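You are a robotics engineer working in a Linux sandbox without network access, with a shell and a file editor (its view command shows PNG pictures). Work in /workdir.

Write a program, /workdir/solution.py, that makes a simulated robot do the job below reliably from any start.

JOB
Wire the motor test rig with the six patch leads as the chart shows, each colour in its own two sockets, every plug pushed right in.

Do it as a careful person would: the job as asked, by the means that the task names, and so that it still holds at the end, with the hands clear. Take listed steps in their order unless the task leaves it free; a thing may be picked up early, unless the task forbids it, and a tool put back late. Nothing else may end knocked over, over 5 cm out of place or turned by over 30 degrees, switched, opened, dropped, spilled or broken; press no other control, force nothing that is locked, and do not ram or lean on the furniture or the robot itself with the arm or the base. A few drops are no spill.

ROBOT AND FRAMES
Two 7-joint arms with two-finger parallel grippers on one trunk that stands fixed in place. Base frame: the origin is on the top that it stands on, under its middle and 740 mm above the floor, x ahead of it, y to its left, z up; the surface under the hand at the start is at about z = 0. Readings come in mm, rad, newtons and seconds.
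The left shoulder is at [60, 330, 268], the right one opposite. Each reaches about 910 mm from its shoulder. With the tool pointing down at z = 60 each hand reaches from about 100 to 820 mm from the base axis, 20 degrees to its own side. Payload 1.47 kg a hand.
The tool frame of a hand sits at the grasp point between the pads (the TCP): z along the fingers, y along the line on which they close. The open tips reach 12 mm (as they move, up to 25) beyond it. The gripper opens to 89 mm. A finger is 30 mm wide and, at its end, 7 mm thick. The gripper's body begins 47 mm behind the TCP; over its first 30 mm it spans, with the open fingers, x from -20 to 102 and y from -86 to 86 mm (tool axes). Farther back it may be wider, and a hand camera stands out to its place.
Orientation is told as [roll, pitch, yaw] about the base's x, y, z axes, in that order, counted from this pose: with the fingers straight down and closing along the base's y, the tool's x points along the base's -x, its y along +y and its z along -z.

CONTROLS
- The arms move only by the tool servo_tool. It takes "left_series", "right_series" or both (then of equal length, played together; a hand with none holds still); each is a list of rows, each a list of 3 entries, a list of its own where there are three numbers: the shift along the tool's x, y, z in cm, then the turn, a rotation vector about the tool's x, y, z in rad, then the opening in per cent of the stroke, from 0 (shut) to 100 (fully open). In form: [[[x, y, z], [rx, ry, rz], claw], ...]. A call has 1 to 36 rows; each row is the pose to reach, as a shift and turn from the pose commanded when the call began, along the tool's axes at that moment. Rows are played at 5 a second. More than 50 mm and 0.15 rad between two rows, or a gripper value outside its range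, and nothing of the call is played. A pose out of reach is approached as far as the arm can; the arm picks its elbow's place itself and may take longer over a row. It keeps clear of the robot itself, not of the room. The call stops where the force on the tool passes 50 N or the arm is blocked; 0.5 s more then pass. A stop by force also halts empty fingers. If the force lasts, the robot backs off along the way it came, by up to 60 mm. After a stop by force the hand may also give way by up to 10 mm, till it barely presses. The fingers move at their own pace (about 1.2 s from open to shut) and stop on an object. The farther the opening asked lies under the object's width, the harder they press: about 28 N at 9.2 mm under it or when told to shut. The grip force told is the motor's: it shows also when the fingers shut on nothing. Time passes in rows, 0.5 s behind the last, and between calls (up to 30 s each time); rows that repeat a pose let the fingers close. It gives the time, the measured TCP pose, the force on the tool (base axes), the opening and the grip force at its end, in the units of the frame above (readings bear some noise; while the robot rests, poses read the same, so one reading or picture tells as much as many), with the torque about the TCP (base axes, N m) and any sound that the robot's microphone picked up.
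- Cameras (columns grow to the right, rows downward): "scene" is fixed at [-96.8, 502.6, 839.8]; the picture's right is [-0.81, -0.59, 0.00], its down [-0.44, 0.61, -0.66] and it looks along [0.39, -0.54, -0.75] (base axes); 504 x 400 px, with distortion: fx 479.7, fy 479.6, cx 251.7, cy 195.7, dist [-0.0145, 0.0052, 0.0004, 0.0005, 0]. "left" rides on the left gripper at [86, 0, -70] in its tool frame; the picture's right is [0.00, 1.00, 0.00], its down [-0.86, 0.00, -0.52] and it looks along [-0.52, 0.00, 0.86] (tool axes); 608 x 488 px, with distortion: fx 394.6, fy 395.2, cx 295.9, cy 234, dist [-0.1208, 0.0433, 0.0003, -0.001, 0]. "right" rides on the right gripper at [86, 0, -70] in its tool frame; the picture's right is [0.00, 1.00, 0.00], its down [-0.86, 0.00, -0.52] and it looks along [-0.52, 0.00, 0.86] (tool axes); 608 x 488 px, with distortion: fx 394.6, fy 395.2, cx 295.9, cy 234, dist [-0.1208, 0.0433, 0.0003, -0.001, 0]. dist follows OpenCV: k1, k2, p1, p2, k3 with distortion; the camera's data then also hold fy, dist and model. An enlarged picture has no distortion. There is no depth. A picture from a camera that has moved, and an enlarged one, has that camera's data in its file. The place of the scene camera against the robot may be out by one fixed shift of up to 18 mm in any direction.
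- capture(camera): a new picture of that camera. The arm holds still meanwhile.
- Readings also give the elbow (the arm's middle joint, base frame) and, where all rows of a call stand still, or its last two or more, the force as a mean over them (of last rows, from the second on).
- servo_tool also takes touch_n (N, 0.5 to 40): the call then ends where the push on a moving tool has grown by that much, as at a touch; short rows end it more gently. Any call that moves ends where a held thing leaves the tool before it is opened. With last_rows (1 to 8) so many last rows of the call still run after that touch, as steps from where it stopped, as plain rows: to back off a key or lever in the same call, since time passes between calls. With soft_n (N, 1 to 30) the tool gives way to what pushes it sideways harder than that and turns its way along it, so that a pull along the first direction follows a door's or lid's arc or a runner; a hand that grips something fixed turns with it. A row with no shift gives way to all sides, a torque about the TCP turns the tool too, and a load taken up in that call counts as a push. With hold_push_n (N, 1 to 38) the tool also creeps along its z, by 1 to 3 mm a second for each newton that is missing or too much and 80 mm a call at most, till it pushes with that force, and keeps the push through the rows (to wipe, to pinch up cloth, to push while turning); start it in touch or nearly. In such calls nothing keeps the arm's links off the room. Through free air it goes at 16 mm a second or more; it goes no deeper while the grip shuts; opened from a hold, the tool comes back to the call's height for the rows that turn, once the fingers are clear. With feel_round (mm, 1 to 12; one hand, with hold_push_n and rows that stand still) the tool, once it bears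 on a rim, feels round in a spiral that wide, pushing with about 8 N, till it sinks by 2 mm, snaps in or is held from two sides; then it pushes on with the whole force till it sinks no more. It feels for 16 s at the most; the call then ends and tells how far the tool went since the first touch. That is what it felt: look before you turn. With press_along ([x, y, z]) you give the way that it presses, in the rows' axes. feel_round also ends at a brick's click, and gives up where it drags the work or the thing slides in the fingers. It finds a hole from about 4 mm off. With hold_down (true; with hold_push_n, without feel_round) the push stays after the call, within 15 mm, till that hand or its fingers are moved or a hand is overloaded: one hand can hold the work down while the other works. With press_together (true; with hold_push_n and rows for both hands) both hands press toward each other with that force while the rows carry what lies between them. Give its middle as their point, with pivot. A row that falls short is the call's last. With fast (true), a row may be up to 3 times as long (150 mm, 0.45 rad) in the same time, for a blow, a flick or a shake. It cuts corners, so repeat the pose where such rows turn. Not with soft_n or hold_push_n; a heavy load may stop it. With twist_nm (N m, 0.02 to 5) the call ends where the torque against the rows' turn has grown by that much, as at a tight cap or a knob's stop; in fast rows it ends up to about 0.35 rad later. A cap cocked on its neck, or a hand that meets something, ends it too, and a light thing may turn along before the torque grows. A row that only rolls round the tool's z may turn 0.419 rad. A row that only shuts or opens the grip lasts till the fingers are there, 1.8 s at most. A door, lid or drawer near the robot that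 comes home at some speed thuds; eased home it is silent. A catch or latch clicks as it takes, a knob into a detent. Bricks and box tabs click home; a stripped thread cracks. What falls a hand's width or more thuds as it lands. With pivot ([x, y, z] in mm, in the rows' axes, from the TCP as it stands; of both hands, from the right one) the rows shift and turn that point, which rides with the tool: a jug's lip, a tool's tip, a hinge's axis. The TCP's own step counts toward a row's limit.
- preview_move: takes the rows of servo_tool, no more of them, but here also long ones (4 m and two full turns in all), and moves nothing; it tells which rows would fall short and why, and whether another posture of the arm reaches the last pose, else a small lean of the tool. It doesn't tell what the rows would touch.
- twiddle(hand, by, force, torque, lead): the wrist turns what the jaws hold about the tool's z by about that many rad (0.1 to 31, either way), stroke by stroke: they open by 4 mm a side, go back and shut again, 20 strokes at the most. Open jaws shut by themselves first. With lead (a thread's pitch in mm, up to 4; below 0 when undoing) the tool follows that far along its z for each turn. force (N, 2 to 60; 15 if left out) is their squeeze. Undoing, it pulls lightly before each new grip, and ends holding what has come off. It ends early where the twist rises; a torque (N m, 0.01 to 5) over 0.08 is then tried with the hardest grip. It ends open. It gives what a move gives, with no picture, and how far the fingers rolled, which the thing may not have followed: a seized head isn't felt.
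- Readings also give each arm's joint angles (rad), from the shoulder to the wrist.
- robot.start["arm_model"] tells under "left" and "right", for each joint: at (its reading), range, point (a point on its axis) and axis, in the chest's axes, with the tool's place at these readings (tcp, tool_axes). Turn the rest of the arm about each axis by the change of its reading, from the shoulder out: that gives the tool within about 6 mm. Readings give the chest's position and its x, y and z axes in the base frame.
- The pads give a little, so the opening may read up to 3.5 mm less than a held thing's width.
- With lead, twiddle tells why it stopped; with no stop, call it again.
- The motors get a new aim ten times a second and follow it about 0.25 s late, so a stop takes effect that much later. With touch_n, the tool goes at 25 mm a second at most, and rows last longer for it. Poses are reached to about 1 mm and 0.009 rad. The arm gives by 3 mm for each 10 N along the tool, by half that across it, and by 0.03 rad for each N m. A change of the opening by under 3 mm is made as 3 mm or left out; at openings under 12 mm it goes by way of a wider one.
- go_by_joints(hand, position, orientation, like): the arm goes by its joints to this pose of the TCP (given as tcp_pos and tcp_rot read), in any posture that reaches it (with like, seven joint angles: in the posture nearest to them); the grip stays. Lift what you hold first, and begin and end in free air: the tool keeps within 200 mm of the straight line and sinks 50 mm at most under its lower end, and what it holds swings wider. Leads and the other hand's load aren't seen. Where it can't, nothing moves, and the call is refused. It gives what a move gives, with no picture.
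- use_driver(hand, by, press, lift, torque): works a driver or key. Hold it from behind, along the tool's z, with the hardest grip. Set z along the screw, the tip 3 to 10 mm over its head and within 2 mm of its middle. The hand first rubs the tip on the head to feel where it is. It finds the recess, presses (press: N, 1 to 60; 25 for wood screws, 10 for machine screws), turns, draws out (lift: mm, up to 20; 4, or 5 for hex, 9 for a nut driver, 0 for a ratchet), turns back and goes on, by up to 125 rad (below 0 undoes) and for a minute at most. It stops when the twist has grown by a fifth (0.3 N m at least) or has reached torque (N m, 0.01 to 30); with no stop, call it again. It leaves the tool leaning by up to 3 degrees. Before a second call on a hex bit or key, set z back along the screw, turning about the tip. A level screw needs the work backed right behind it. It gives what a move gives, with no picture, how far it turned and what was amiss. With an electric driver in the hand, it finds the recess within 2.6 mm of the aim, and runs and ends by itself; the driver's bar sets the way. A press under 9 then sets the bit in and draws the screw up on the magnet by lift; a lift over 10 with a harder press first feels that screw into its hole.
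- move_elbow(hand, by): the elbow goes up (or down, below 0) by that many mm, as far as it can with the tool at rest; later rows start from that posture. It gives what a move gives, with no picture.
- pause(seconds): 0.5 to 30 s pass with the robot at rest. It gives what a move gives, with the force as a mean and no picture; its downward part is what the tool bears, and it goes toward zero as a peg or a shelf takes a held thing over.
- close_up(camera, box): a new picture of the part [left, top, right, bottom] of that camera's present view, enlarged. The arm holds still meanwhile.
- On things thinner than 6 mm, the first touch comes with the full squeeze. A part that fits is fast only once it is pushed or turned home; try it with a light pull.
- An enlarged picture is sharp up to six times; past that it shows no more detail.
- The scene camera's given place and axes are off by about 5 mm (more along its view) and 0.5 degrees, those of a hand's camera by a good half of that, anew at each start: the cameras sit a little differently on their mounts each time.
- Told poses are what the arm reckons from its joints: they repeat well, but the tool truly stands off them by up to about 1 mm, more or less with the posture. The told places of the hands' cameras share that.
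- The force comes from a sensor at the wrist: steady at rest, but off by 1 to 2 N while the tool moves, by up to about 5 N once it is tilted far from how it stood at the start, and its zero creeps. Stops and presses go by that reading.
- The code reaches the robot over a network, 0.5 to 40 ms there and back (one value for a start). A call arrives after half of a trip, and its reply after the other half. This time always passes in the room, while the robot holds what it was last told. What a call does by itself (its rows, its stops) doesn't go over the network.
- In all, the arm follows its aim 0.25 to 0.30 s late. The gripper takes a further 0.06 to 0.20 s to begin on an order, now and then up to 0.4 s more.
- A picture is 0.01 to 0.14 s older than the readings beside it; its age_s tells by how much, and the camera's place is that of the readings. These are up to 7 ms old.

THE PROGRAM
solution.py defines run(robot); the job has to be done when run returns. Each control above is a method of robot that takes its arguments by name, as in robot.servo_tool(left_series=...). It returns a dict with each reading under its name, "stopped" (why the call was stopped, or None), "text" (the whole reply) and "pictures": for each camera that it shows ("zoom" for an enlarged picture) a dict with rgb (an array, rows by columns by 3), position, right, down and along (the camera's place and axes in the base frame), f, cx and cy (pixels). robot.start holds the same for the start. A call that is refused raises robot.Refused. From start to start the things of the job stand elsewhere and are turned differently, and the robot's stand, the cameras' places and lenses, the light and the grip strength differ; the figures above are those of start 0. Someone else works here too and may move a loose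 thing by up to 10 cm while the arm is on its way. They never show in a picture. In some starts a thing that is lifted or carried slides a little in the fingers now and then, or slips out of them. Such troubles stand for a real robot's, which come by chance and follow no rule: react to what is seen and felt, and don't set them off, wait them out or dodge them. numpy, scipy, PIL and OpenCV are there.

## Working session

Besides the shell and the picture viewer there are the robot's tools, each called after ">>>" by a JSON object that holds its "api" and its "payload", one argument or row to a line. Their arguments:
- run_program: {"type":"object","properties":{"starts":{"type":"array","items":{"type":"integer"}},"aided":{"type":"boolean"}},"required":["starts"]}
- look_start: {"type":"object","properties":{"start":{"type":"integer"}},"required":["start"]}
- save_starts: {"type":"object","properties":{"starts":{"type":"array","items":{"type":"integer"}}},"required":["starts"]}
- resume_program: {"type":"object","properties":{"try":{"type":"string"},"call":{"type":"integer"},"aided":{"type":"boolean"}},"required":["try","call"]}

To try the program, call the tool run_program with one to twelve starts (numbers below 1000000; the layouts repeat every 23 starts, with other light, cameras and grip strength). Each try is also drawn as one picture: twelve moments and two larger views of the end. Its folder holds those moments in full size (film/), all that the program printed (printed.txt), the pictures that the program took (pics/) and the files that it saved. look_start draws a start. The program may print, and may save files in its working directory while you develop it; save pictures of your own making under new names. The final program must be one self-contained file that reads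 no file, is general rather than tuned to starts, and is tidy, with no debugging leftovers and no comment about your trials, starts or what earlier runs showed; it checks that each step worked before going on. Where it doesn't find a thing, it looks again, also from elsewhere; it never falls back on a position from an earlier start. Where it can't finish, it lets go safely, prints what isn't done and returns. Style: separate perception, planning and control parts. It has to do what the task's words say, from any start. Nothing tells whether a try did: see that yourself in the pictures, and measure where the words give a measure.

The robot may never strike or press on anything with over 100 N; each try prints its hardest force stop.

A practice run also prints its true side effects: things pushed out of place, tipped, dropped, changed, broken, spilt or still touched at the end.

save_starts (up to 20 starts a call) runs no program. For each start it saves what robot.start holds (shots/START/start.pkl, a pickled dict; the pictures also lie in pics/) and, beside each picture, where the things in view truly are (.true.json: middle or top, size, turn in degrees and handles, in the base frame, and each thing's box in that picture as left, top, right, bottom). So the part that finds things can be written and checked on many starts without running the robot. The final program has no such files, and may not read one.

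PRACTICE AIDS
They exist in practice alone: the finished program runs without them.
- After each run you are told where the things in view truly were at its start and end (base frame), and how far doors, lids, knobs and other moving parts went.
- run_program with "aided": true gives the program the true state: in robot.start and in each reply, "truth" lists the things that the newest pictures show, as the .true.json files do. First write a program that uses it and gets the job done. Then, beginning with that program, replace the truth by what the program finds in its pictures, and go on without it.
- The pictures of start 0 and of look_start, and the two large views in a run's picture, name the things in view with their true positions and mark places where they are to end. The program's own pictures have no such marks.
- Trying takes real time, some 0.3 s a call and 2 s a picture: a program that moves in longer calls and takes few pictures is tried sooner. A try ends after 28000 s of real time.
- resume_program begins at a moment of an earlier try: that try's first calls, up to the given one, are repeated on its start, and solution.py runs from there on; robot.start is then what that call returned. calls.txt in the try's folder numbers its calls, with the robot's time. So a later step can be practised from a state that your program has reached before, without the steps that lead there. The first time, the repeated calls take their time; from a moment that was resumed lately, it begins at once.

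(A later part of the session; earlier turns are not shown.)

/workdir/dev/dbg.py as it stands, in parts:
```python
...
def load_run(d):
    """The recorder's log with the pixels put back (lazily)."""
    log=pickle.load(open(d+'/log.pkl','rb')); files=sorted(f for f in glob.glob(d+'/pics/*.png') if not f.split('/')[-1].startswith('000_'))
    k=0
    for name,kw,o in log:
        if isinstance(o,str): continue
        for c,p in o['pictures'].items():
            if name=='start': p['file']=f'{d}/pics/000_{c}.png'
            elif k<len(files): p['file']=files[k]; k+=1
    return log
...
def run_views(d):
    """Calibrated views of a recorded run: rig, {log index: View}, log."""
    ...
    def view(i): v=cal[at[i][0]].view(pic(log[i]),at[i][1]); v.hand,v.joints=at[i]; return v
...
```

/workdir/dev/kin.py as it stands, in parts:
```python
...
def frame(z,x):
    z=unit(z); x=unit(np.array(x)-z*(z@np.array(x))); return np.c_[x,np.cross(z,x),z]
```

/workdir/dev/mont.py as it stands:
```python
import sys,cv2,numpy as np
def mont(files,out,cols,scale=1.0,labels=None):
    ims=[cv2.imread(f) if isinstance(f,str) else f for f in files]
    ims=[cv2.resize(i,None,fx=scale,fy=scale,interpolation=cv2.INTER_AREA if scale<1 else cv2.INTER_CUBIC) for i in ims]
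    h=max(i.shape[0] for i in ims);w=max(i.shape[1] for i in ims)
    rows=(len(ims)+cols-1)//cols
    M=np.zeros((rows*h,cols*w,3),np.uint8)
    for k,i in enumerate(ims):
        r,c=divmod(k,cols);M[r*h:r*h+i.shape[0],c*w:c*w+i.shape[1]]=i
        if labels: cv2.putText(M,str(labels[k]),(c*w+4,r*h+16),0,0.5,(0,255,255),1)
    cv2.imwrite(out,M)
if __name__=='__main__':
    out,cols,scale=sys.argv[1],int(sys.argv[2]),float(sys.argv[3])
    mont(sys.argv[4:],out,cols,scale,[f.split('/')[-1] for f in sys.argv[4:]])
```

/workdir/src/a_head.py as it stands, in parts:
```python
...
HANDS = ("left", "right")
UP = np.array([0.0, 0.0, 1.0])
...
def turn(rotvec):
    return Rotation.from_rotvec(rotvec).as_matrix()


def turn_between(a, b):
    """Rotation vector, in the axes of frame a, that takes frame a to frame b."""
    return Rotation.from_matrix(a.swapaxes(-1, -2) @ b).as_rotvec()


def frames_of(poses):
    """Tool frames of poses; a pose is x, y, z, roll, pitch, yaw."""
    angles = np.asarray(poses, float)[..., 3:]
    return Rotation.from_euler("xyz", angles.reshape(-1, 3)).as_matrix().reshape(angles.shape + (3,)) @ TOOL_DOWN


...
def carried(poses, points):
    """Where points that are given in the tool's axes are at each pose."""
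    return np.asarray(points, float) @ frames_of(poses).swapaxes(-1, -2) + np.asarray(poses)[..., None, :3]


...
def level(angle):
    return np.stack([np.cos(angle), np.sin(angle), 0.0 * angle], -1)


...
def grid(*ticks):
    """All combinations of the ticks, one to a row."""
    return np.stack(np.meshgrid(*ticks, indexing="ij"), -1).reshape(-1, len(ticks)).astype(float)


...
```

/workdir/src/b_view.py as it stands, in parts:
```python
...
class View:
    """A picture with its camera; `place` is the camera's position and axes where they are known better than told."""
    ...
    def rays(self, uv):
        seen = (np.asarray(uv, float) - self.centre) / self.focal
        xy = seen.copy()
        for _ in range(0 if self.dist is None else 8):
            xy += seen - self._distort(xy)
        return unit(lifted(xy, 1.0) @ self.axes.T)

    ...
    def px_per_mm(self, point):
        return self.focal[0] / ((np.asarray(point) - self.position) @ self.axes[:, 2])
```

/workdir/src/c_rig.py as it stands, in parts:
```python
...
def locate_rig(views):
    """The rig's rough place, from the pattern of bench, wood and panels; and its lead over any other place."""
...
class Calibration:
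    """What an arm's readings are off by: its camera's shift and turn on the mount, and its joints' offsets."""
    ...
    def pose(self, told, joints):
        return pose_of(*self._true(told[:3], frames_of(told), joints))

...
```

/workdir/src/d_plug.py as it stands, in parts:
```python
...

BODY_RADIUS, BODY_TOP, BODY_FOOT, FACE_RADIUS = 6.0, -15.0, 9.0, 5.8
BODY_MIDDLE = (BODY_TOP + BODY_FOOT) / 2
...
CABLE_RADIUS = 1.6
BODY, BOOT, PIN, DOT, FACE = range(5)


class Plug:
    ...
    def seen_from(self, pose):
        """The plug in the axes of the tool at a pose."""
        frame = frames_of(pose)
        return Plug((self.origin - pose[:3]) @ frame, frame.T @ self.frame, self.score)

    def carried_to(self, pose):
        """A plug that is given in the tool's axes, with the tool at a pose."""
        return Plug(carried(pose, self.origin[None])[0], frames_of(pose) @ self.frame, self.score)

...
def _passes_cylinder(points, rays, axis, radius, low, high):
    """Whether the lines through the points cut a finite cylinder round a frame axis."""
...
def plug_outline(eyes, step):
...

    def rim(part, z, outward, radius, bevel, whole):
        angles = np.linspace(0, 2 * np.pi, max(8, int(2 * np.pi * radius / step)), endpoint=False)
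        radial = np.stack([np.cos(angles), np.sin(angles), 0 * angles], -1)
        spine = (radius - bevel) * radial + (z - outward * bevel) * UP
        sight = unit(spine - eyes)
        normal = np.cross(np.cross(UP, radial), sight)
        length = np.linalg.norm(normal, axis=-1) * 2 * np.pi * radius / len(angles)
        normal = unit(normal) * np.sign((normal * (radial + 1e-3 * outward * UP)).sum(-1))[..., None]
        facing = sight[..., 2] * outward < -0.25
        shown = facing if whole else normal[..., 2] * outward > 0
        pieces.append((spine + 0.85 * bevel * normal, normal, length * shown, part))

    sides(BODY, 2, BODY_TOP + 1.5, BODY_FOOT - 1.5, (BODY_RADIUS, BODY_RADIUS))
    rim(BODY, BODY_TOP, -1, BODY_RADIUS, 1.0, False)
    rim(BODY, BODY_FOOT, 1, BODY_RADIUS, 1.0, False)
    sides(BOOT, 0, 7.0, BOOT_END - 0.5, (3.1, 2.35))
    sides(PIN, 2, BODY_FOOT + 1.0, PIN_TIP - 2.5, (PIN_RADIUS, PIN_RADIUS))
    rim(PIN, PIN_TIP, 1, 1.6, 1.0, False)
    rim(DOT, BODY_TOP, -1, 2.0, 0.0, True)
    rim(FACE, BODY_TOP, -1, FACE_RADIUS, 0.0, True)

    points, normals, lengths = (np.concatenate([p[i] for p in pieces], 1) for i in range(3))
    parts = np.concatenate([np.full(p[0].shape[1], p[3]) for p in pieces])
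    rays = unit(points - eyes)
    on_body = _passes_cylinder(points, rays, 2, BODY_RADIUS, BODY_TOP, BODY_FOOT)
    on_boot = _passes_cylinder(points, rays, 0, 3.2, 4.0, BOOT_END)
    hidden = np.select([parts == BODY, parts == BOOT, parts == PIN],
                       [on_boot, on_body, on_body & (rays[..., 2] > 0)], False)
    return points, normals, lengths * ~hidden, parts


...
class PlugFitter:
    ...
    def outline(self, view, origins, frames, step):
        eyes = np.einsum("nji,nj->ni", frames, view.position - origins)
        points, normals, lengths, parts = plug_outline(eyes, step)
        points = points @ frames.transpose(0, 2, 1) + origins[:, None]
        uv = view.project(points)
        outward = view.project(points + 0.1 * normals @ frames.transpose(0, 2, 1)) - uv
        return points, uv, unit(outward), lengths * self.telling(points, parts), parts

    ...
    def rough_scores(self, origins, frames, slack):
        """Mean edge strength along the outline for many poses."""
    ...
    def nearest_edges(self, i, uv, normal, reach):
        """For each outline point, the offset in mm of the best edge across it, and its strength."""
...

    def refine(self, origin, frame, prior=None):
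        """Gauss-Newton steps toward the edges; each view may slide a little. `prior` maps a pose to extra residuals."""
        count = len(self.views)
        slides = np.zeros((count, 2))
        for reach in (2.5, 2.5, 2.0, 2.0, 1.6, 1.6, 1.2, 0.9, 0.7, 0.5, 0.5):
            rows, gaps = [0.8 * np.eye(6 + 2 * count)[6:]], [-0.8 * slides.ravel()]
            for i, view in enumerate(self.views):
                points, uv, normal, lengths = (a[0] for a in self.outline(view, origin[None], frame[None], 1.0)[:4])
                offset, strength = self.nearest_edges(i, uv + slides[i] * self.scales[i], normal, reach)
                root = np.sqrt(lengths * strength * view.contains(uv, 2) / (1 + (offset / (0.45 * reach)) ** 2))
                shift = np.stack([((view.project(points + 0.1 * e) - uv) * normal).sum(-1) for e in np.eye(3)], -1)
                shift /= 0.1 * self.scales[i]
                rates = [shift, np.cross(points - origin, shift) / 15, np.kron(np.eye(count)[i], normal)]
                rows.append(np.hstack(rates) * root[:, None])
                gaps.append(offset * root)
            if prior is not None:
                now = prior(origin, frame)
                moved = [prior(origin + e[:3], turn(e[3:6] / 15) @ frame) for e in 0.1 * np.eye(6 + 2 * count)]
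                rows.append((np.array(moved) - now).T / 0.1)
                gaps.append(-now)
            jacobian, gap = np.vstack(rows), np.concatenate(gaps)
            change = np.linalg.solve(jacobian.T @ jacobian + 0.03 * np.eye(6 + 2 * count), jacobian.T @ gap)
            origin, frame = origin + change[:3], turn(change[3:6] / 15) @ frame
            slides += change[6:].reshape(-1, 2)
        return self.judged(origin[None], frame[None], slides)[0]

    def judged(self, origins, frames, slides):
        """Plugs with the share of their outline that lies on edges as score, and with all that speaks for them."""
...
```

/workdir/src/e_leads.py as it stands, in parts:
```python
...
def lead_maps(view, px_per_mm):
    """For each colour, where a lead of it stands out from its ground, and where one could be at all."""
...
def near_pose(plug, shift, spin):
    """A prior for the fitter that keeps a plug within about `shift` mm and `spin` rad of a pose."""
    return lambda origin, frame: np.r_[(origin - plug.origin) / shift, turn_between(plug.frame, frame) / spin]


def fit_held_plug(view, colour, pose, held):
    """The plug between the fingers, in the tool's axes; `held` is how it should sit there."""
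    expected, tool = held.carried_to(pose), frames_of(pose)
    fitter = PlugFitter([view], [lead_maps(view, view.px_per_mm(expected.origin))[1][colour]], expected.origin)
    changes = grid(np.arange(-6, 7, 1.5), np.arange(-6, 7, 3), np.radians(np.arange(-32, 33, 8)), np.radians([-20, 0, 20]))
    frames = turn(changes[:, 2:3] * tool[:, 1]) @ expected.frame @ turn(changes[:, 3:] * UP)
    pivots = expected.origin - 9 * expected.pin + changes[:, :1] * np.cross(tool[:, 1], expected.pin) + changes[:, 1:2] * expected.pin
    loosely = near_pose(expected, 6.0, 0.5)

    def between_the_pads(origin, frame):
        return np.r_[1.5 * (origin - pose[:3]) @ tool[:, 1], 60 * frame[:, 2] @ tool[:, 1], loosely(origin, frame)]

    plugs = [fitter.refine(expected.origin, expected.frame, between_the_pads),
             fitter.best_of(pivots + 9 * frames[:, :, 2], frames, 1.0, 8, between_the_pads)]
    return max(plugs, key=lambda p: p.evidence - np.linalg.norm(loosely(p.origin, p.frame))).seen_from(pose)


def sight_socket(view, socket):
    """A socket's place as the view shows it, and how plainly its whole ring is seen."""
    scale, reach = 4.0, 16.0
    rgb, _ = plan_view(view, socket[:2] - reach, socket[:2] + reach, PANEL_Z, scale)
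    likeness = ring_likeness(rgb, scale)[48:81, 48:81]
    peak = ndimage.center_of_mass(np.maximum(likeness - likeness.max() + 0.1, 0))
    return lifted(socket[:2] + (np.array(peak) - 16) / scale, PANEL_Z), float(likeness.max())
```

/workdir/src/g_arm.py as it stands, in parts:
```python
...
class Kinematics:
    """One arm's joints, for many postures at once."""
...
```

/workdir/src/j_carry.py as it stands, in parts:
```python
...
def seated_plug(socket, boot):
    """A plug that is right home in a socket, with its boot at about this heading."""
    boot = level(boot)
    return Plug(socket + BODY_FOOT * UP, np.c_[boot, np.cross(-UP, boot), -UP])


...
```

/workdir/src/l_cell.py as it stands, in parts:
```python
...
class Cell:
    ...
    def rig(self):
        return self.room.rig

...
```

View /workdir/view/a.png

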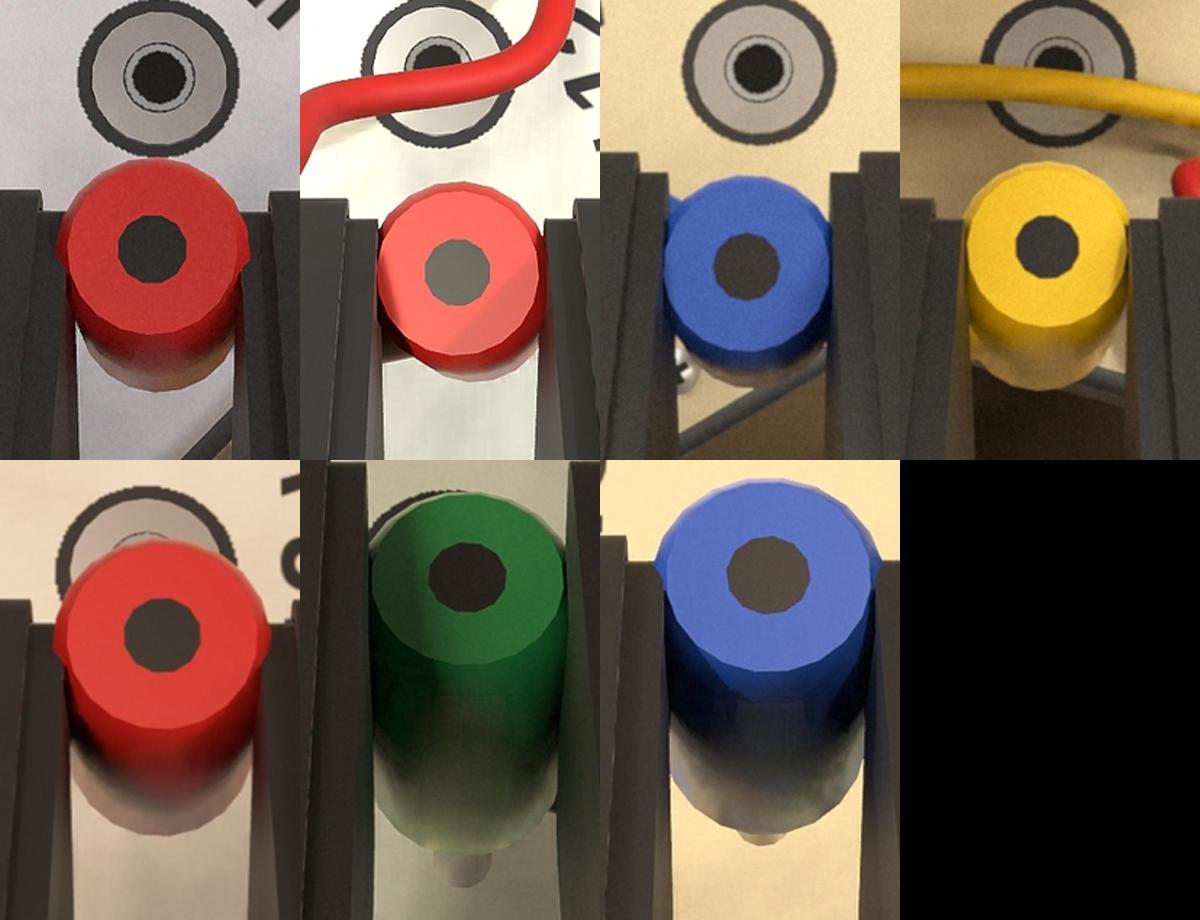

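```bash
cd /workdir; python3 - <<'E'
p='src/d_plug.py'; s=open(p).read()
s=s.replace("6.0, -15.0, 9.0, 5.8","6.0, -15.0, 9.0, 5.2")
s=s.replace("""        shown = facing if whole else normal[..., 2] * outward > 0
""","""        outer = normal[..., 2] * outward > 0
        shown = {DOT: facing, FACE: facing & ~(outer & (np.abs(normal[..., 2]) > 0.05))}.get(part, outer)
""")
s=s.replace("def rim(part, z, outward, radius, bevel, whole):","def rim(part, z, outward, radius, bevel):")
s=s.replace(", 1.0, False)",", 1.0)").replace(", 0.0, True)",", 0.0)")
open(p,'w').write(s)
p='src/e_leads.py'; s=open(p).read()
a=s.index("def fit_held_plug"); b=s.index("def sight_socket(")
s=s[:a]+'''class HeldPlugFitter(PlugFitter):
    """Fits a plug between the fingers of the tool at a pose, by what shows in the slot between them."""

    def __init__(self, view, colour, pose):
        super().__init__([view], [lead_maps(view, view.px_per_mm(pose[:3]))[1][colour]], pose[:3])
        self.pose, self.tool = pose, frames_of(pose)

    def telling(self, points, parts):
        return (np.abs((points - self.pose[:3]) @ self.tool[:, 1]) < 4.6) & (parts != BOOT)

    def fit(self, held):
        """The plug in the tool's axes; `held` is how it should sit there."""
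        expected, closing = held.carried_to(self.pose), self.tool[:, 1]
        across, along, swing = grid(np.arange(-8, 9), np.arange(-4, 10), np.radians(np.arange(-24, 25, 2))).T[..., None]
        frames = turn(swing * closing) @ expected.frame
        origins = expected.top + across * np.cross(closing, expected.pin) + along * expected.pin - BODY_TOP * frames[:, :, 2]
        loosely = near_pose(expected, 8.0, 0.3)

        def between_the_pads(origin, frame):
            return np.r_[1.5 * (origin - self.pose[:3]) @ closing, 60 * frame[:, 2] @ closing,
                         30 * turn_between(expected.frame, frame)[2], loosely(origin, frame)]

        def merit(plug):
            return plug.evidence - (loosely(plug.origin, plug.frame) ** 2).sum()

        likely = np.argsort(-self.rough_scores(origins, frames, 0.6))[:800]
        plugs = sorted(self.judged(origins[likely], frames[likely], np.zeros((1, 2))), key=merit)[-8:] + [expected]
        return max((self.refine(p.origin, p.frame, between_the_pads, FINE_REACHES) for p in plugs), key=merit).seen_from(self.pose)


'''+s[b:]
open(p,'w').write(s)
p='src/d_plug.py'; s=open(p).read()
s=s.replace("def refine(self, origin, frame, prior=None):","def refine(self, origin, frame, prior=None, reaches=WIDE_REACHES + FINE_REACHES):")
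s=s.replace("for reach in (2.5, 2.5, 2.0, 2.0, 1.6, 1.6, 1.2, 0.9, 0.7, 0.5, 0.5):","for reach in reaches:")
s=s.replace("BODY, BOOT, PIN, DOT, FACE = range(5)\n","BODY, BOOT, PIN, DOT, FACE = range(5)\nWIDE_REACHES, FINE_REACHES = (2.5, 2.5, 2.0, 2.0, 1.6, 1.6), (1.2, 0.9, 0.7, 0.5, 0.5)\n")
open(p,'w').write(s)
E
cat > /tmp/t.py <<'E'
exec(open('/workdir/dev/dbg.py').read())
ims=[]
for s,calls in ((0,[(94,'red',45)]),(6,[(88,'red',45),(143,'blue',45),(195,'yellow',45)]),(11,[(87,'red',55),(139,'green',62),(181,'blue',62)])):
    d=f'/workdir/runs/025_start{s}'; rig,view,log=run_views(d); K={h:Kinematics(log[0][2],h) for h in HANDS}; err=pickle.load(open(d+'/cal2.pkl','rb'))[1]
    for c,col,sl in calls:
        v=view(c); h=v.hand; o=log[c-1][2]; pose=Calibration(K[h],err[h]).pose(np.r_[o[h+'_tcp_pos'],o[h+'_tcp_rot']],v.joints)
        sock=min(rig.sockets.values(),key=lambda p:np.linalg.norm(p+24*level(pose[5])-carried(pose,np.array([[0,0,25.]]))[0]))
        e=seated_plug(sock+24*level(pose[5])+(16+16)*UP,pose[5]+np.pi/2); held=e.seen_from(pose)
        t0=time.time(); f=HeldPlugFitter(v,col,pose); p=f.fit(held).carried_to(pose); 
        tr=[t for t in log[c][2]['truth'] if t['name']==col+' banana plug' and t['centre'][2]>60]
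        print(s,col,'dtip',p.tip-e.tip,'dtop',p.top-e.top,'tilt %.1f'%np.degrees(p.tilt),'foot %.1f'%p.tip[2],'score %.2f'%p.score,'%.1fs'%(time.time()-t0),[(t['tilt'],t['foot_top_z']) for t in tr])
        im=v.rgb[...,::-1].copy(); _,uv,n,l,parts=f.outline(v,p.origin[None],p.frame[None],0.7)
        for q,w in zip(uv[0],l[0]):
            if w>0: cv2.circle(im,(int(round(q[0])),int(round(q[1]))),1,(0,255,0),-1)
        H,w=im.shape[:2]
        ims.append(cv2.resize(im[int(H*.25):int(H*.95),int(w*.33):int(w*.67)],(200,330),interpolation=cv2.INTER_CUBIC))
cv2.imwrite('/workdir/view/a.png',np.hstack(ims))
E
python3 /tmp/t.py
```

```text
0 red dtip [1.07 1.12 1.  ] dtop [-0.83 -0.92  0.9 ] tilt 4.0 foot 59.0 score 0.68 1.7s [(4, [58.0, 99.0])]
6 red dtip [-1.21 -0.16 -1.82] dtop [-0.83  0.46 -1.83] tilt 1.0 foot 56.2 score 0.57 1.4s [(4, [55.0, 96.0])]
6 blue dtip [-0.21  0.12  0.64] dtop [-0.03  0.03  0.64] tilt 0.3 foot 58.6 score 0.65 1.3s [(3, [58.0, 99.0])]
6 yellow dtip [ 3.05  0.53 -3.22] dtop [-0.9  -0.17 -3.43] tilt 5.8 foot 54.8 score 0.67 1.3s [(6, [53.0, 95.0])]
11 red dtip [-1.1  -0.71  0.48] dtop [-0.89 -0.94  0.48] tilt 0.4 foot 58.5 score 0.68 1.0s [(0, [58.0, 98.0])]
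11 green dtip [-0.94  3.2  -1.08] dtop [ 0.8  -2.44 -1.52] tilt 8.5 foot 56.9 score 0.56 1.0s []
11 blue dtip [ 0.42  1.31 -0.25] dtop [ 0.36  1.99 -0.26] tilt 1.0 foot 57.7 score 0.63 0.8s [(1, [58.0, 98.0])]
```

View /workdir/view/a.png

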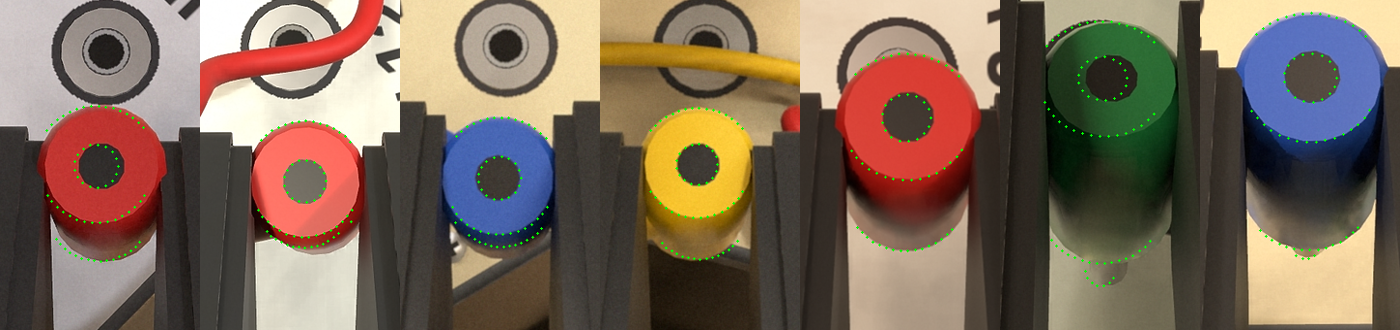

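```bash
cd /workdir; python3 - <<'E'
p='src/d_plug.py'; s=open(p).read()
s=s.replace("""    hidden = np.select([parts == BODY, parts == BOOT, parts == PIN],
                       [on_boot, on_body, on_body & (rays[..., 2] > 0)], False)
""","""    by_top = (points[..., 2] > BODY_FOOT - 2) & _passes_cylinder(points, rays, 2, BODY_RADIUS + 0.4, BODY_TOP + 1, BODY_TOP + 2)
    hidden = np.select([parts == BODY, parts == BOOT, parts == PIN],
                       [on_boot | (by_top & (rays[..., 2] > 0)), on_body, on_body & (rays[..., 2] > 0)], False)
""")
open(p,'w').write(s)
p='src/e_leads.py'; s=open(p).read()
s=s.replace("np.r_[1.5 * (origin - self.pose[:3]) @ closing,","np.r_[0.2 * (origin - self.pose[:3]) @ closing,")
open(p,'w').write(s)
E
python3 /tmp/t.py
```

```text
0 red dtip [0.75 1.41 1.14] dtop [-1.1  -0.64  1.04] tilt 4.0 foot 59.1 score 0.69 1.5s [(4, [58.0, 99.0])]
6 red dtip [-1.16 -0.11 -1.66] dtop [-0.81  0.47 -1.66] tilt 1.0 foot 56.3 score 0.56 0.9s [(4, [55.0, 96.0])]
6 blue dtip [-0.51  0.1   0.57] dtop [-0.1  -0.11  0.57] tilt 0.7 foot 58.6 score 0.64 1.4s [(3, [58.0, 99.0])]
6 yellow dtip [ 3.09  0.73 -3.24] dtop [-0.94 -0.02 -3.45] tilt 5.9 foot 54.8 score 0.66 0.9s [(6, [53.0, 95.0])]
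11 red dtip [-1.18 -0.7   0.54] dtop [-0.97 -0.92  0.54] tilt 0.4 foot 58.5 score 0.67 1.0s [(0, [58.0, 98.0])]
11 green dtip [-1.55  2.99 -1.19] dtop [ 0.21 -2.64 -1.62] tilt 8.5 foot 56.8 score 0.59 0.9s []
11 blue dtip [ 0.53  1.31 -0.22] dtop [ 0.47  1.98 -0.23] tilt 1.0 foot 57.8 score 0.62 1.1s [(1, [58.0, 98.0])]
```

View /workdir/view/a.png

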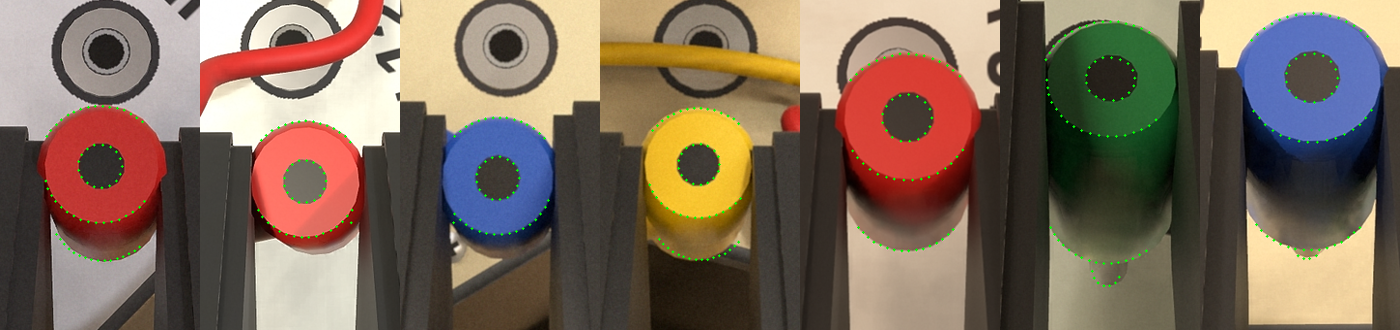

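```bash
cd /workdir; python3 - <<'E'
p='src/e_leads.py'; s=open(p).read()
a=s.index("        likely = np.argsort(-self.rough_scores"); b=s.index("def sight_socket(")
s=s[:a]+'''        def best(origins, frames):
            plugs = sorted(self.judged(origins, frames, np.zeros((1, 2))), key=merit)[-5:]
            return max((self.refine(p.origin, p.frame, between_the_pads, FINE_REACHES) for p in plugs), key=merit)

        likely = np.argsort(-self.rough_scores(origins, frames, 0.6))[:600]
        top = best(origins[likely], frames[likely]).top
        frames = turn(np.radians(np.arange(-24, 24, 0.5))[:, None] * closing) @ expected.frame
        return best(top - BODY_TOP * frames[:, :, 2], frames).seen_from(self.pose)


'''+s[b:]
s=s.replace("np.radians(np.arange(-24, 25, 2))).T[..., None]","np.radians(np.arange(-24, 25, 3))).T[..., None]")
open(p,'w').write(s)
E
python3 /tmp/t.py
```

```text
0 red dtip [0.76 1.42 1.13] dtop [-1.1  -0.64  1.03] tilt 4.0 foot 59.1 score 0.69 1.3s [(4, [58.0, 99.0])]
6 red dtip [-1.16 -0.11 -1.73] dtop [-0.82  0.46 -1.73] tilt 1.0 foot 56.3 score 0.56 1.0s [(4, [55.0, 96.0])]
6 blue dtip [-0.07 -0.16  0.68] dtop [-0.12 -0.1   0.68] tilt 0.1 foot 58.7 score 0.64 1.2s [(3, [58.0, 99.0])]
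6 yellow dtip [ 3.1   0.73 -3.22] dtop [-0.94 -0.02 -3.43] tilt 5.9 foot 54.8 score 0.66 0.8s [(6, [53.0, 95.0])]
11 red dtip [-0.39 -5.2  -1.07] dtop [-0.14 -4.56 -1.07] tilt 1.0 foot 56.9 score 0.38 1.2s [(0, [58.0, 98.0])]
11 green dtip [-1.56  3.   -1.23] dtop [ 0.22 -2.66 -1.68] tilt 8.5 foot 56.8 score 0.59 1.1s []
11 blue dtip [ 0.53  1.32 -0.27] dtop [ 0.46  2.   -0.27] tilt 1.0 foot 57.7 score 0.62 1.3s [(1, [58.0, 98.0])]
```

```bash
cd /workdir; cat >> /tmp/t.py <<'E'
E
sed -i 's/^        im=v.rgb/        if s==6 or col=="red":\n            fr=turn(np.radians(np.arange(-8,8.1,1))[:,None]*f.tool[:,1])@e.frame; pl=f.judged(p.top-BODY_TOP*fr[:,:,2],fr,np.zeros((1,2))); print("   ",np.array([q.evidence for q in pl]).round(1), f.colour_share(p.origin[None],p.frame[None]))\n        im=v.rgb/' /tmp/t.py; python3 /tmp/t.py
```

```text
0 red dtip [0.76 1.42 1.13] dtop [-1.1  -0.64  1.03] tilt 4.0 foot 59.1 score 0.69 1.6s [(4, [58.0, 99.0])]
    [ 8.5 10.4 12.4 16.2 18.1 15.5 11.5 13.2 17.  16.  16.1 15.4 15.  13.3 12.8 12.4 10.1] [0.8]
6 red dtip [-1.16 -0.11 -1.73] dtop [-0.82  0.46 -1.73] tilt 1.0 foot 56.3 score 0.56 1.2s [(4, [55.0, 96.0])]
    [ 3.8  4.2  4.5  5.   6.   5.6  5.8  7.6  9.7 10.  10.   9.3  9.6  8.1  5.7  5.1  3.3] [0.55]
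6 blue dtip [-0.07 -0.16  0.68] dtop [-0.12 -0.1   0.68] tilt 0.1 foot 58.7 score 0.64 1.5s [(3, [58.0, 99.0])]
    [ 9.3 12.8 12.6 12.5 12.8 12.8 11.8 13.5 14.  15.2 15.4 15.7 14.6 12.8 10.2  9.1  4.9] [0.74]
6 yellow dtip [ 3.1   0.73 -3.22] dtop [-0.94 -0.02 -3.43] tilt 5.9 foot 54.8 score 0.66 1.3s [(6, [53.0, 95.0])]
    [13.7 15.7 16.1 14.8 12.6 11.3 11.4 11.9 12.6 12.3 11.8 11.7 11.4  9.4  9.3  9.6  8.9] [0.79]
11 red dtip [-0.39 -5.2  -1.07] dtop [-0.14 -4.56 -1.07] tilt 1.0 foot 56.9 score 0.38 1.5s [(0, [58.0, 98.0])]
    [-5.1 -3.6 -3.5 -3.6 -1.2 -1.3 -1.1 -2.6 -1.3  0.  -0.8 -1.7 -1.8 -1.8 -3.3 -4.1 -3.5] [0.66]
11 green dtip [-1.56  3.   -1.23] dtop [ 0.22 -2.66 -1.68] tilt 8.5 foot 56.8 score 0.59 1.3s []
11 blue dtip [ 0.53  1.32 -0.27] dtop [ 0.46  2.   -0.27] tilt 1.0 foot 57.7 score 0.62 1.0s [(1, [58.0, 98.0])]
```

```bash
cd /workdir; python3 - <<'E'
p='src/d_plug.py'; s=open(p).read()
s=s.replace("BODY, BOOT, PIN, DOT, FACE = range(5)","BODY, HEAD, FOOT, BOOT, PIN, DOT, FACE = range(7)")
s=s.replace("rim(BODY, BODY_TOP,","rim(HEAD, BODY_TOP,").replace("rim(BODY, BODY_FOOT,","rim(FOOT, BODY_FOOT,")
a=s.index("    by_top = "); b=s.index("    return points, normals, lengths * ~hidden")
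s=s[:a]+'''    on_head = _passes_cylinder(points, rays, 2, BODY_RADIUS + 0.35, BODY_TOP + 1, BODY_TOP + 2)
    from_above = rays[..., 2] > 0
    hidden = np.select([parts <= HEAD, parts == FOOT, parts == BOOT, parts == PIN],
                       [on_boot, on_boot | (on_head & from_above), on_body, on_body & from_above], False)
'''+s[b:]
open(p,'w').write(s)
p='src/e_leads.py'; s=open(p).read()
a=s.index("class HeldPlugFitter"); b=s.index("def sight_socket(")
s=s[:a]+'''class HeldPlugFitter(PlugFitter):
    """Fits a plug between the fingers of the tool at a pose, by what shows in the slot between them."""

    INSIDE = 3.6 * level(np.arange(8) * np.pi / 4) + BODY_TOP * UP

    def __init__(self, view, colour, pose):
        super().__init__([view], [lead_maps(view, view.px_per_mm(pose[:3]))[1][colour]], pose[:3])
        self.pose, self.closing, self.parts = pose, frames_of(pose)[:, 1], ()

    def telling(self, points, parts):
        return (np.abs((points - self.pose[:3]) @ self.closing) < 4.6) & np.isin(parts, self.parts)

    def fit_head(self, expected):
        """The plug shifted such that its head fits."""
        self.parts = (HEAD, DOT, FACE)
        shifts = grid(np.arange(-8, 8.1, 0.6), [-0.6, 0.0, 0.6], np.arange(-4, 10, 1.5))
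        origins = expected.origin + shifts @ [np.cross(self.closing, expected.pin), self.closing, expected.pin]
        plugs = self.judged(origins, np.tile(expected.frame, (len(origins), 1, 1)), np.zeros((1, 2)))
        best = max(plugs, key=lambda plug: plug.evidence)
        return self.refine(best.origin, best.frame, near_pose(expected, 8.0, 0.005), FINE_REACHES)

    def fit_swing(self, plug):
        """The plug swung about its head such that its foot and pin fit, or else are hidden behind the head."""
        self.parts = (FOOT, PIN)
        swings = np.radians(np.arange(-25, 25.1, 0.5))
        frames = turn(swings[:, None] * self.closing) @ plug.frame
        origins = plug.top - BODY_TOP * frames[:, :, 2]
        _, uv, normal, lengths, _ = self.outline(self.views[0], origins, frames, 0.7)
        offset, strength = self.nearest_edges(0, uv.reshape(-1, 2), normal.reshape(-1, 2), 0.6)
        good = (strength * np.exp(-0.5 * (offset / 0.25) ** 2)).reshape(lengths.shape)
        best = (((good - 0.25) * lengths).sum(1) - (swings / 0.2) ** 2).argmax()
        return Plug(origins[best], frames[best], plug.score)

    def fit(self, held):
        """The plug in the tool's axes; `held` is how it should sit there."""
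        swung = self.fit_swing(self.fit_head(held.carried_to(self.pose)))
        return self.fit_head(swung).seen_from(self.pose)


'''+s[b:]
open(p,'w').write(s)
E
sed -i '/if s==6 or col/,+1d' /tmp/t.py; sed -i 's/^        im=v.rgb/        f.parts=range(7)\n        im=v.rgb/' /tmp/t.py; python3 /tmp/t.py
```

```text
0 red dtip [0.78 1.41 1.08] dtop [-1.19 -0.56  0.98] tilt 4.0 foot 59.1 score 0.75 1.4s [(4, [58.0, 99.0])]
6 red dtip [-0.86  0.45 -1.96] dtop [-0.86  0.45 -1.96] tilt 0.0 foot 56.0 score 0.65 1.3s [(4, [55.0, 96.0])]
6 blue dtip [ 1.73 -1.18  1.5 ] dtop [-0.09 -0.13  1.44] tilt 3.0 foot 59.5 score 0.75 1.3s [(3, [58.0, 99.0])]
6 yellow dtip [ 4.1   1.28 -3.76] dtop [-0.93 -0.09 -4.1 ] tilt 7.5 foot 54.2 score 0.77 1.4s [(6, [53.0, 95.0])]
11 red dtip [-1.05 -0.89 -0.35] dtop [-1.05 -1.25 -0.35] tilt 0.5 foot 57.6 score 0.76 1.4s [(0, [58.0, 98.0])]
11 green dtip [-1.45  3.14 -1.89] dtop [ 0.17 -2.91 -2.38] tilt 9.0 foot 56.1 score 0.73 1.4s []
11 blue dtip [ 0.5   1.51 -0.66] dtop [ 0.5   2.21 -0.66] tilt 1.0 foot 57.3 score 0.74 1.4s [(1, [58.0, 98.0])]
```

```bash
cd /workdir; cat > /tmp/t.py <<'E'
exec(open('/workdir/dev/dbg.py').read())
out={}
for s in range(23):
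    st=pickle.load(open(f'/workdir/shots/{s}/start.pkl','rb'))
    rig,lead=locate_rig([View(p) for p in st['pictures'].values()]); out[s]=rig.place
print({s:tuple(np.round(p[:2]/10).astype(int)*10) for s,p in out.items()}.__repr__().replace('np.int64',''))
pickle.dump(out,open('/workdir/dev/layouts.pkl','wb'))
E
python3 /tmp/t.py; sed -n 1,40p src/f_chart.py | head -45; sed -n 1,14p src/c_rig.py; sed -n 51,99p src/c_rig.py
```

```text
{0: ((340), (-20)), 1: ((320), (-10)), 2: ((330), (-20)), 3: ((330), (-60)), 4: ((340), (-20)), 5: ((340), (-10)), 6: ((330), (-120)), 7: ((330), (-10)), 8: ((340), (-20)), 9: ((340), (-60)), 10: ((280), (-110)), 11: ((340), (-110)), 12: ((280), (-260)), 13: ((320), (0)), 14: ((320), (-320)), 15: ((290), (-270)), 16: ((280), (-260)), 17: ((330), (-120)), 18: ((330), (-220)), 19: ((340), (-20)), 20: ((290), (-160)), 21: ((340), (-120)), 22: ((330), (-230))}

# ======================================================================
# Perception: the chart, a scale drawing of the rig with a dot of a lead's colour on each socket
# ======================================================================

CHART_LEAN, CHART_HEIGHT, CHART_HALF_WIDTH = np.radians(30.0), 265.0, 210.0
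DRAWING_SCALE, DRAWING_MIDDLE, DOT_RADIUS = 0.943, 159.0, 7.0


class Chart:
    """The leaning board; `foot` is the middle of its lower edge and `yaw` the way that it leans."""

    def __init__(self, foot, yaw, half_width=CHART_HALF_WIDTH, lean=CHART_LEAN):
        self.foot, self.yaw, self.half_width = np.asarray(foot, float), yaw, half_width
        self.left = level(yaw + np.pi / 2)
        self.upward = np.sin(lean) * level(yaw) + np.cos(lean) * UP
        self.facing = np.cross(self.upward, self.left)

    def drawn(self, xy):
        """Where the drawing shows places of the rig."""
        xy = DRAWING_SCALE * np.asarray(xy, float)
        return self.foot + (xy[..., :1] + DRAWING_MIDDLE) * self.upward + xy[..., 1:2] * self.left

    def distance(self, points):
        offset = points - self.foot
        return corner_distance(offset @ self.facing, np.abs(offset @ self.left) - self.half_width,
                               offset[..., 2] - CHART_HEIGHT)

    def hides(self, eye, point):
        before, behind = (np.array([eye, point]) - self.foot) @ self.facing
        if before * behind > 0:
            return False
        offset = eye + (point - eye) * before / (before - behind) - self.foot
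        return abs(offset @ self.left) < self.half_width and offset[2] < CHART_HEIGHT


def locate_chart(view, rig):
    """The chart, from the outlines of the modules in its drawing; and the share of them that the view shows."""
    outlines = np.vstack([np.linspace(corner, following, int(np.linalg.norm(np.subtract(corner, following)) / 7))
                          for x0, x1, y0, y1, _ in MODULES

# ======================================================================
# Perception: the rig's place, and what the arms and their cameras are off by
# ======================================================================

def plan_view(view, low, high, z, px_per_mm):
    """The picture redrawn on a level plane (rows along x, columns along y), and where it shows anything."""
    xs, ys = (np.arange(low[i], high[i], 1 / px_per_mm) for i in range(2))
    points = lifted(np.stack(np.meshgrid(xs, ys, indexing="ij"), -1), z)
    uv = view.project(points)
    ahead = unit(points - view.position) @ view.axes[:, 2] > 0.6
    return sample(view.rgb, uv), view.contains(uv, 1) & ahead


def ring_kernel(inner, outer, px_per_mm):
    half = int(np.ceil(outer * px_per_mm)) + 1
    radius = np.hypot(*np.mgrid[-half:half + 1, -half:half + 1])
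    kernel = np.clip(outer * px_per_mm - radius + 0.5, 0, 1) * np.clip(radius - inner * px_per_mm + 0.5, 0, 1)
    return (kernel / kernel.sum()).astype(np.float32)


def ring_likeness(rgb, px_per_mm):
    """How well each place of a plan view matches a socket: a dark ring on the panel, with a dark hole."""
    log = np.log(rgb.mean(-1).astype(np.float32) + 20)
    panel, ring = (ring_kernel(*radii, px_per_mm) for radii in ((8.0, 9.5), (6.2, 7.4)))
    sectors = []
    for angle in np.arange(6) * np.pi / 3:
        means = []
        for kernel in (panel, ring):
            half = len(kernel) // 2
            rows, columns = np.mgrid[-half:half + 1, -half:half + 1]
            part = kernel * np.maximum(np.cos(np.arctan2(columns, rows) - angle), 0) ** 4
            means.append(cv2.filter2D(log, -1, (part / part.sum()).astype(np.float32)))
        sectors.append(means[0] - means[1])
    metal, hole = (cv2.filter2D(log, -1, ring_kernel(*radii, px_per_mm)) for radii in ((3.2, 5.2), (-1, 2.0)))
    return np.min(sectors, 0) + 0.3 * np.clip(metal - hole, -0.5, 0.5)


def sight_sockets(view, rig):
    """The pixel places of the empty sockets that the view shows, by socket number."""
    scale, search = 2.0, 30
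    low = rig.origin[:2] - [150, 230]
    rgb, shown = plan_view(view, low, low + [300, 460], PANEL_Z, scale)
    likeness = ring_likeness(rgb, scale) * ndimage.binary_erosion(shown, iterations=int(10 * scale))
    spread = cv2.GaussianBlur(cv2.dilate(np.clip(likeness, 0, 0.3), np.ones((7, 7), np.uint8)), (0, 0), 2)
    reach = int(search * scale)

    def pattern(yaw):
        places = Rig(*rig.place[:2], rig.place[2] + yaw).to_base(SOCKET_POINTS)[:, :2]
        cells = np.round((places - low) * scale).astype(int)
        total = sum(spread[r - reach:r + reach + 1, c - reach:c + reach + 1] for r, c in cells)
        return total.max(), cells + np.unravel_index(total.argmax(), total.shape) - reach

    _, cells = max((pattern(yaw) for yaw in np.radians(np.arange(-5, 6))), key=lambda p: p[0])
    sightings = {}
    for number, cell in enumerate(cells):
        window = likeness[cell[0] - 8:cell[0] + 9, cell[1] - 8:cell[1] + 9]
        if window.shape == (17, 17) and window.max() > 0.2:
            peak = ndimage.center_of_mass(np.maximum(window - 0.6 * window.max(), 0))
            sightings[number] = view.project(lifted(low + (cell - 8 + peak) / scale, PANEL_Z))
    return sightings
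```

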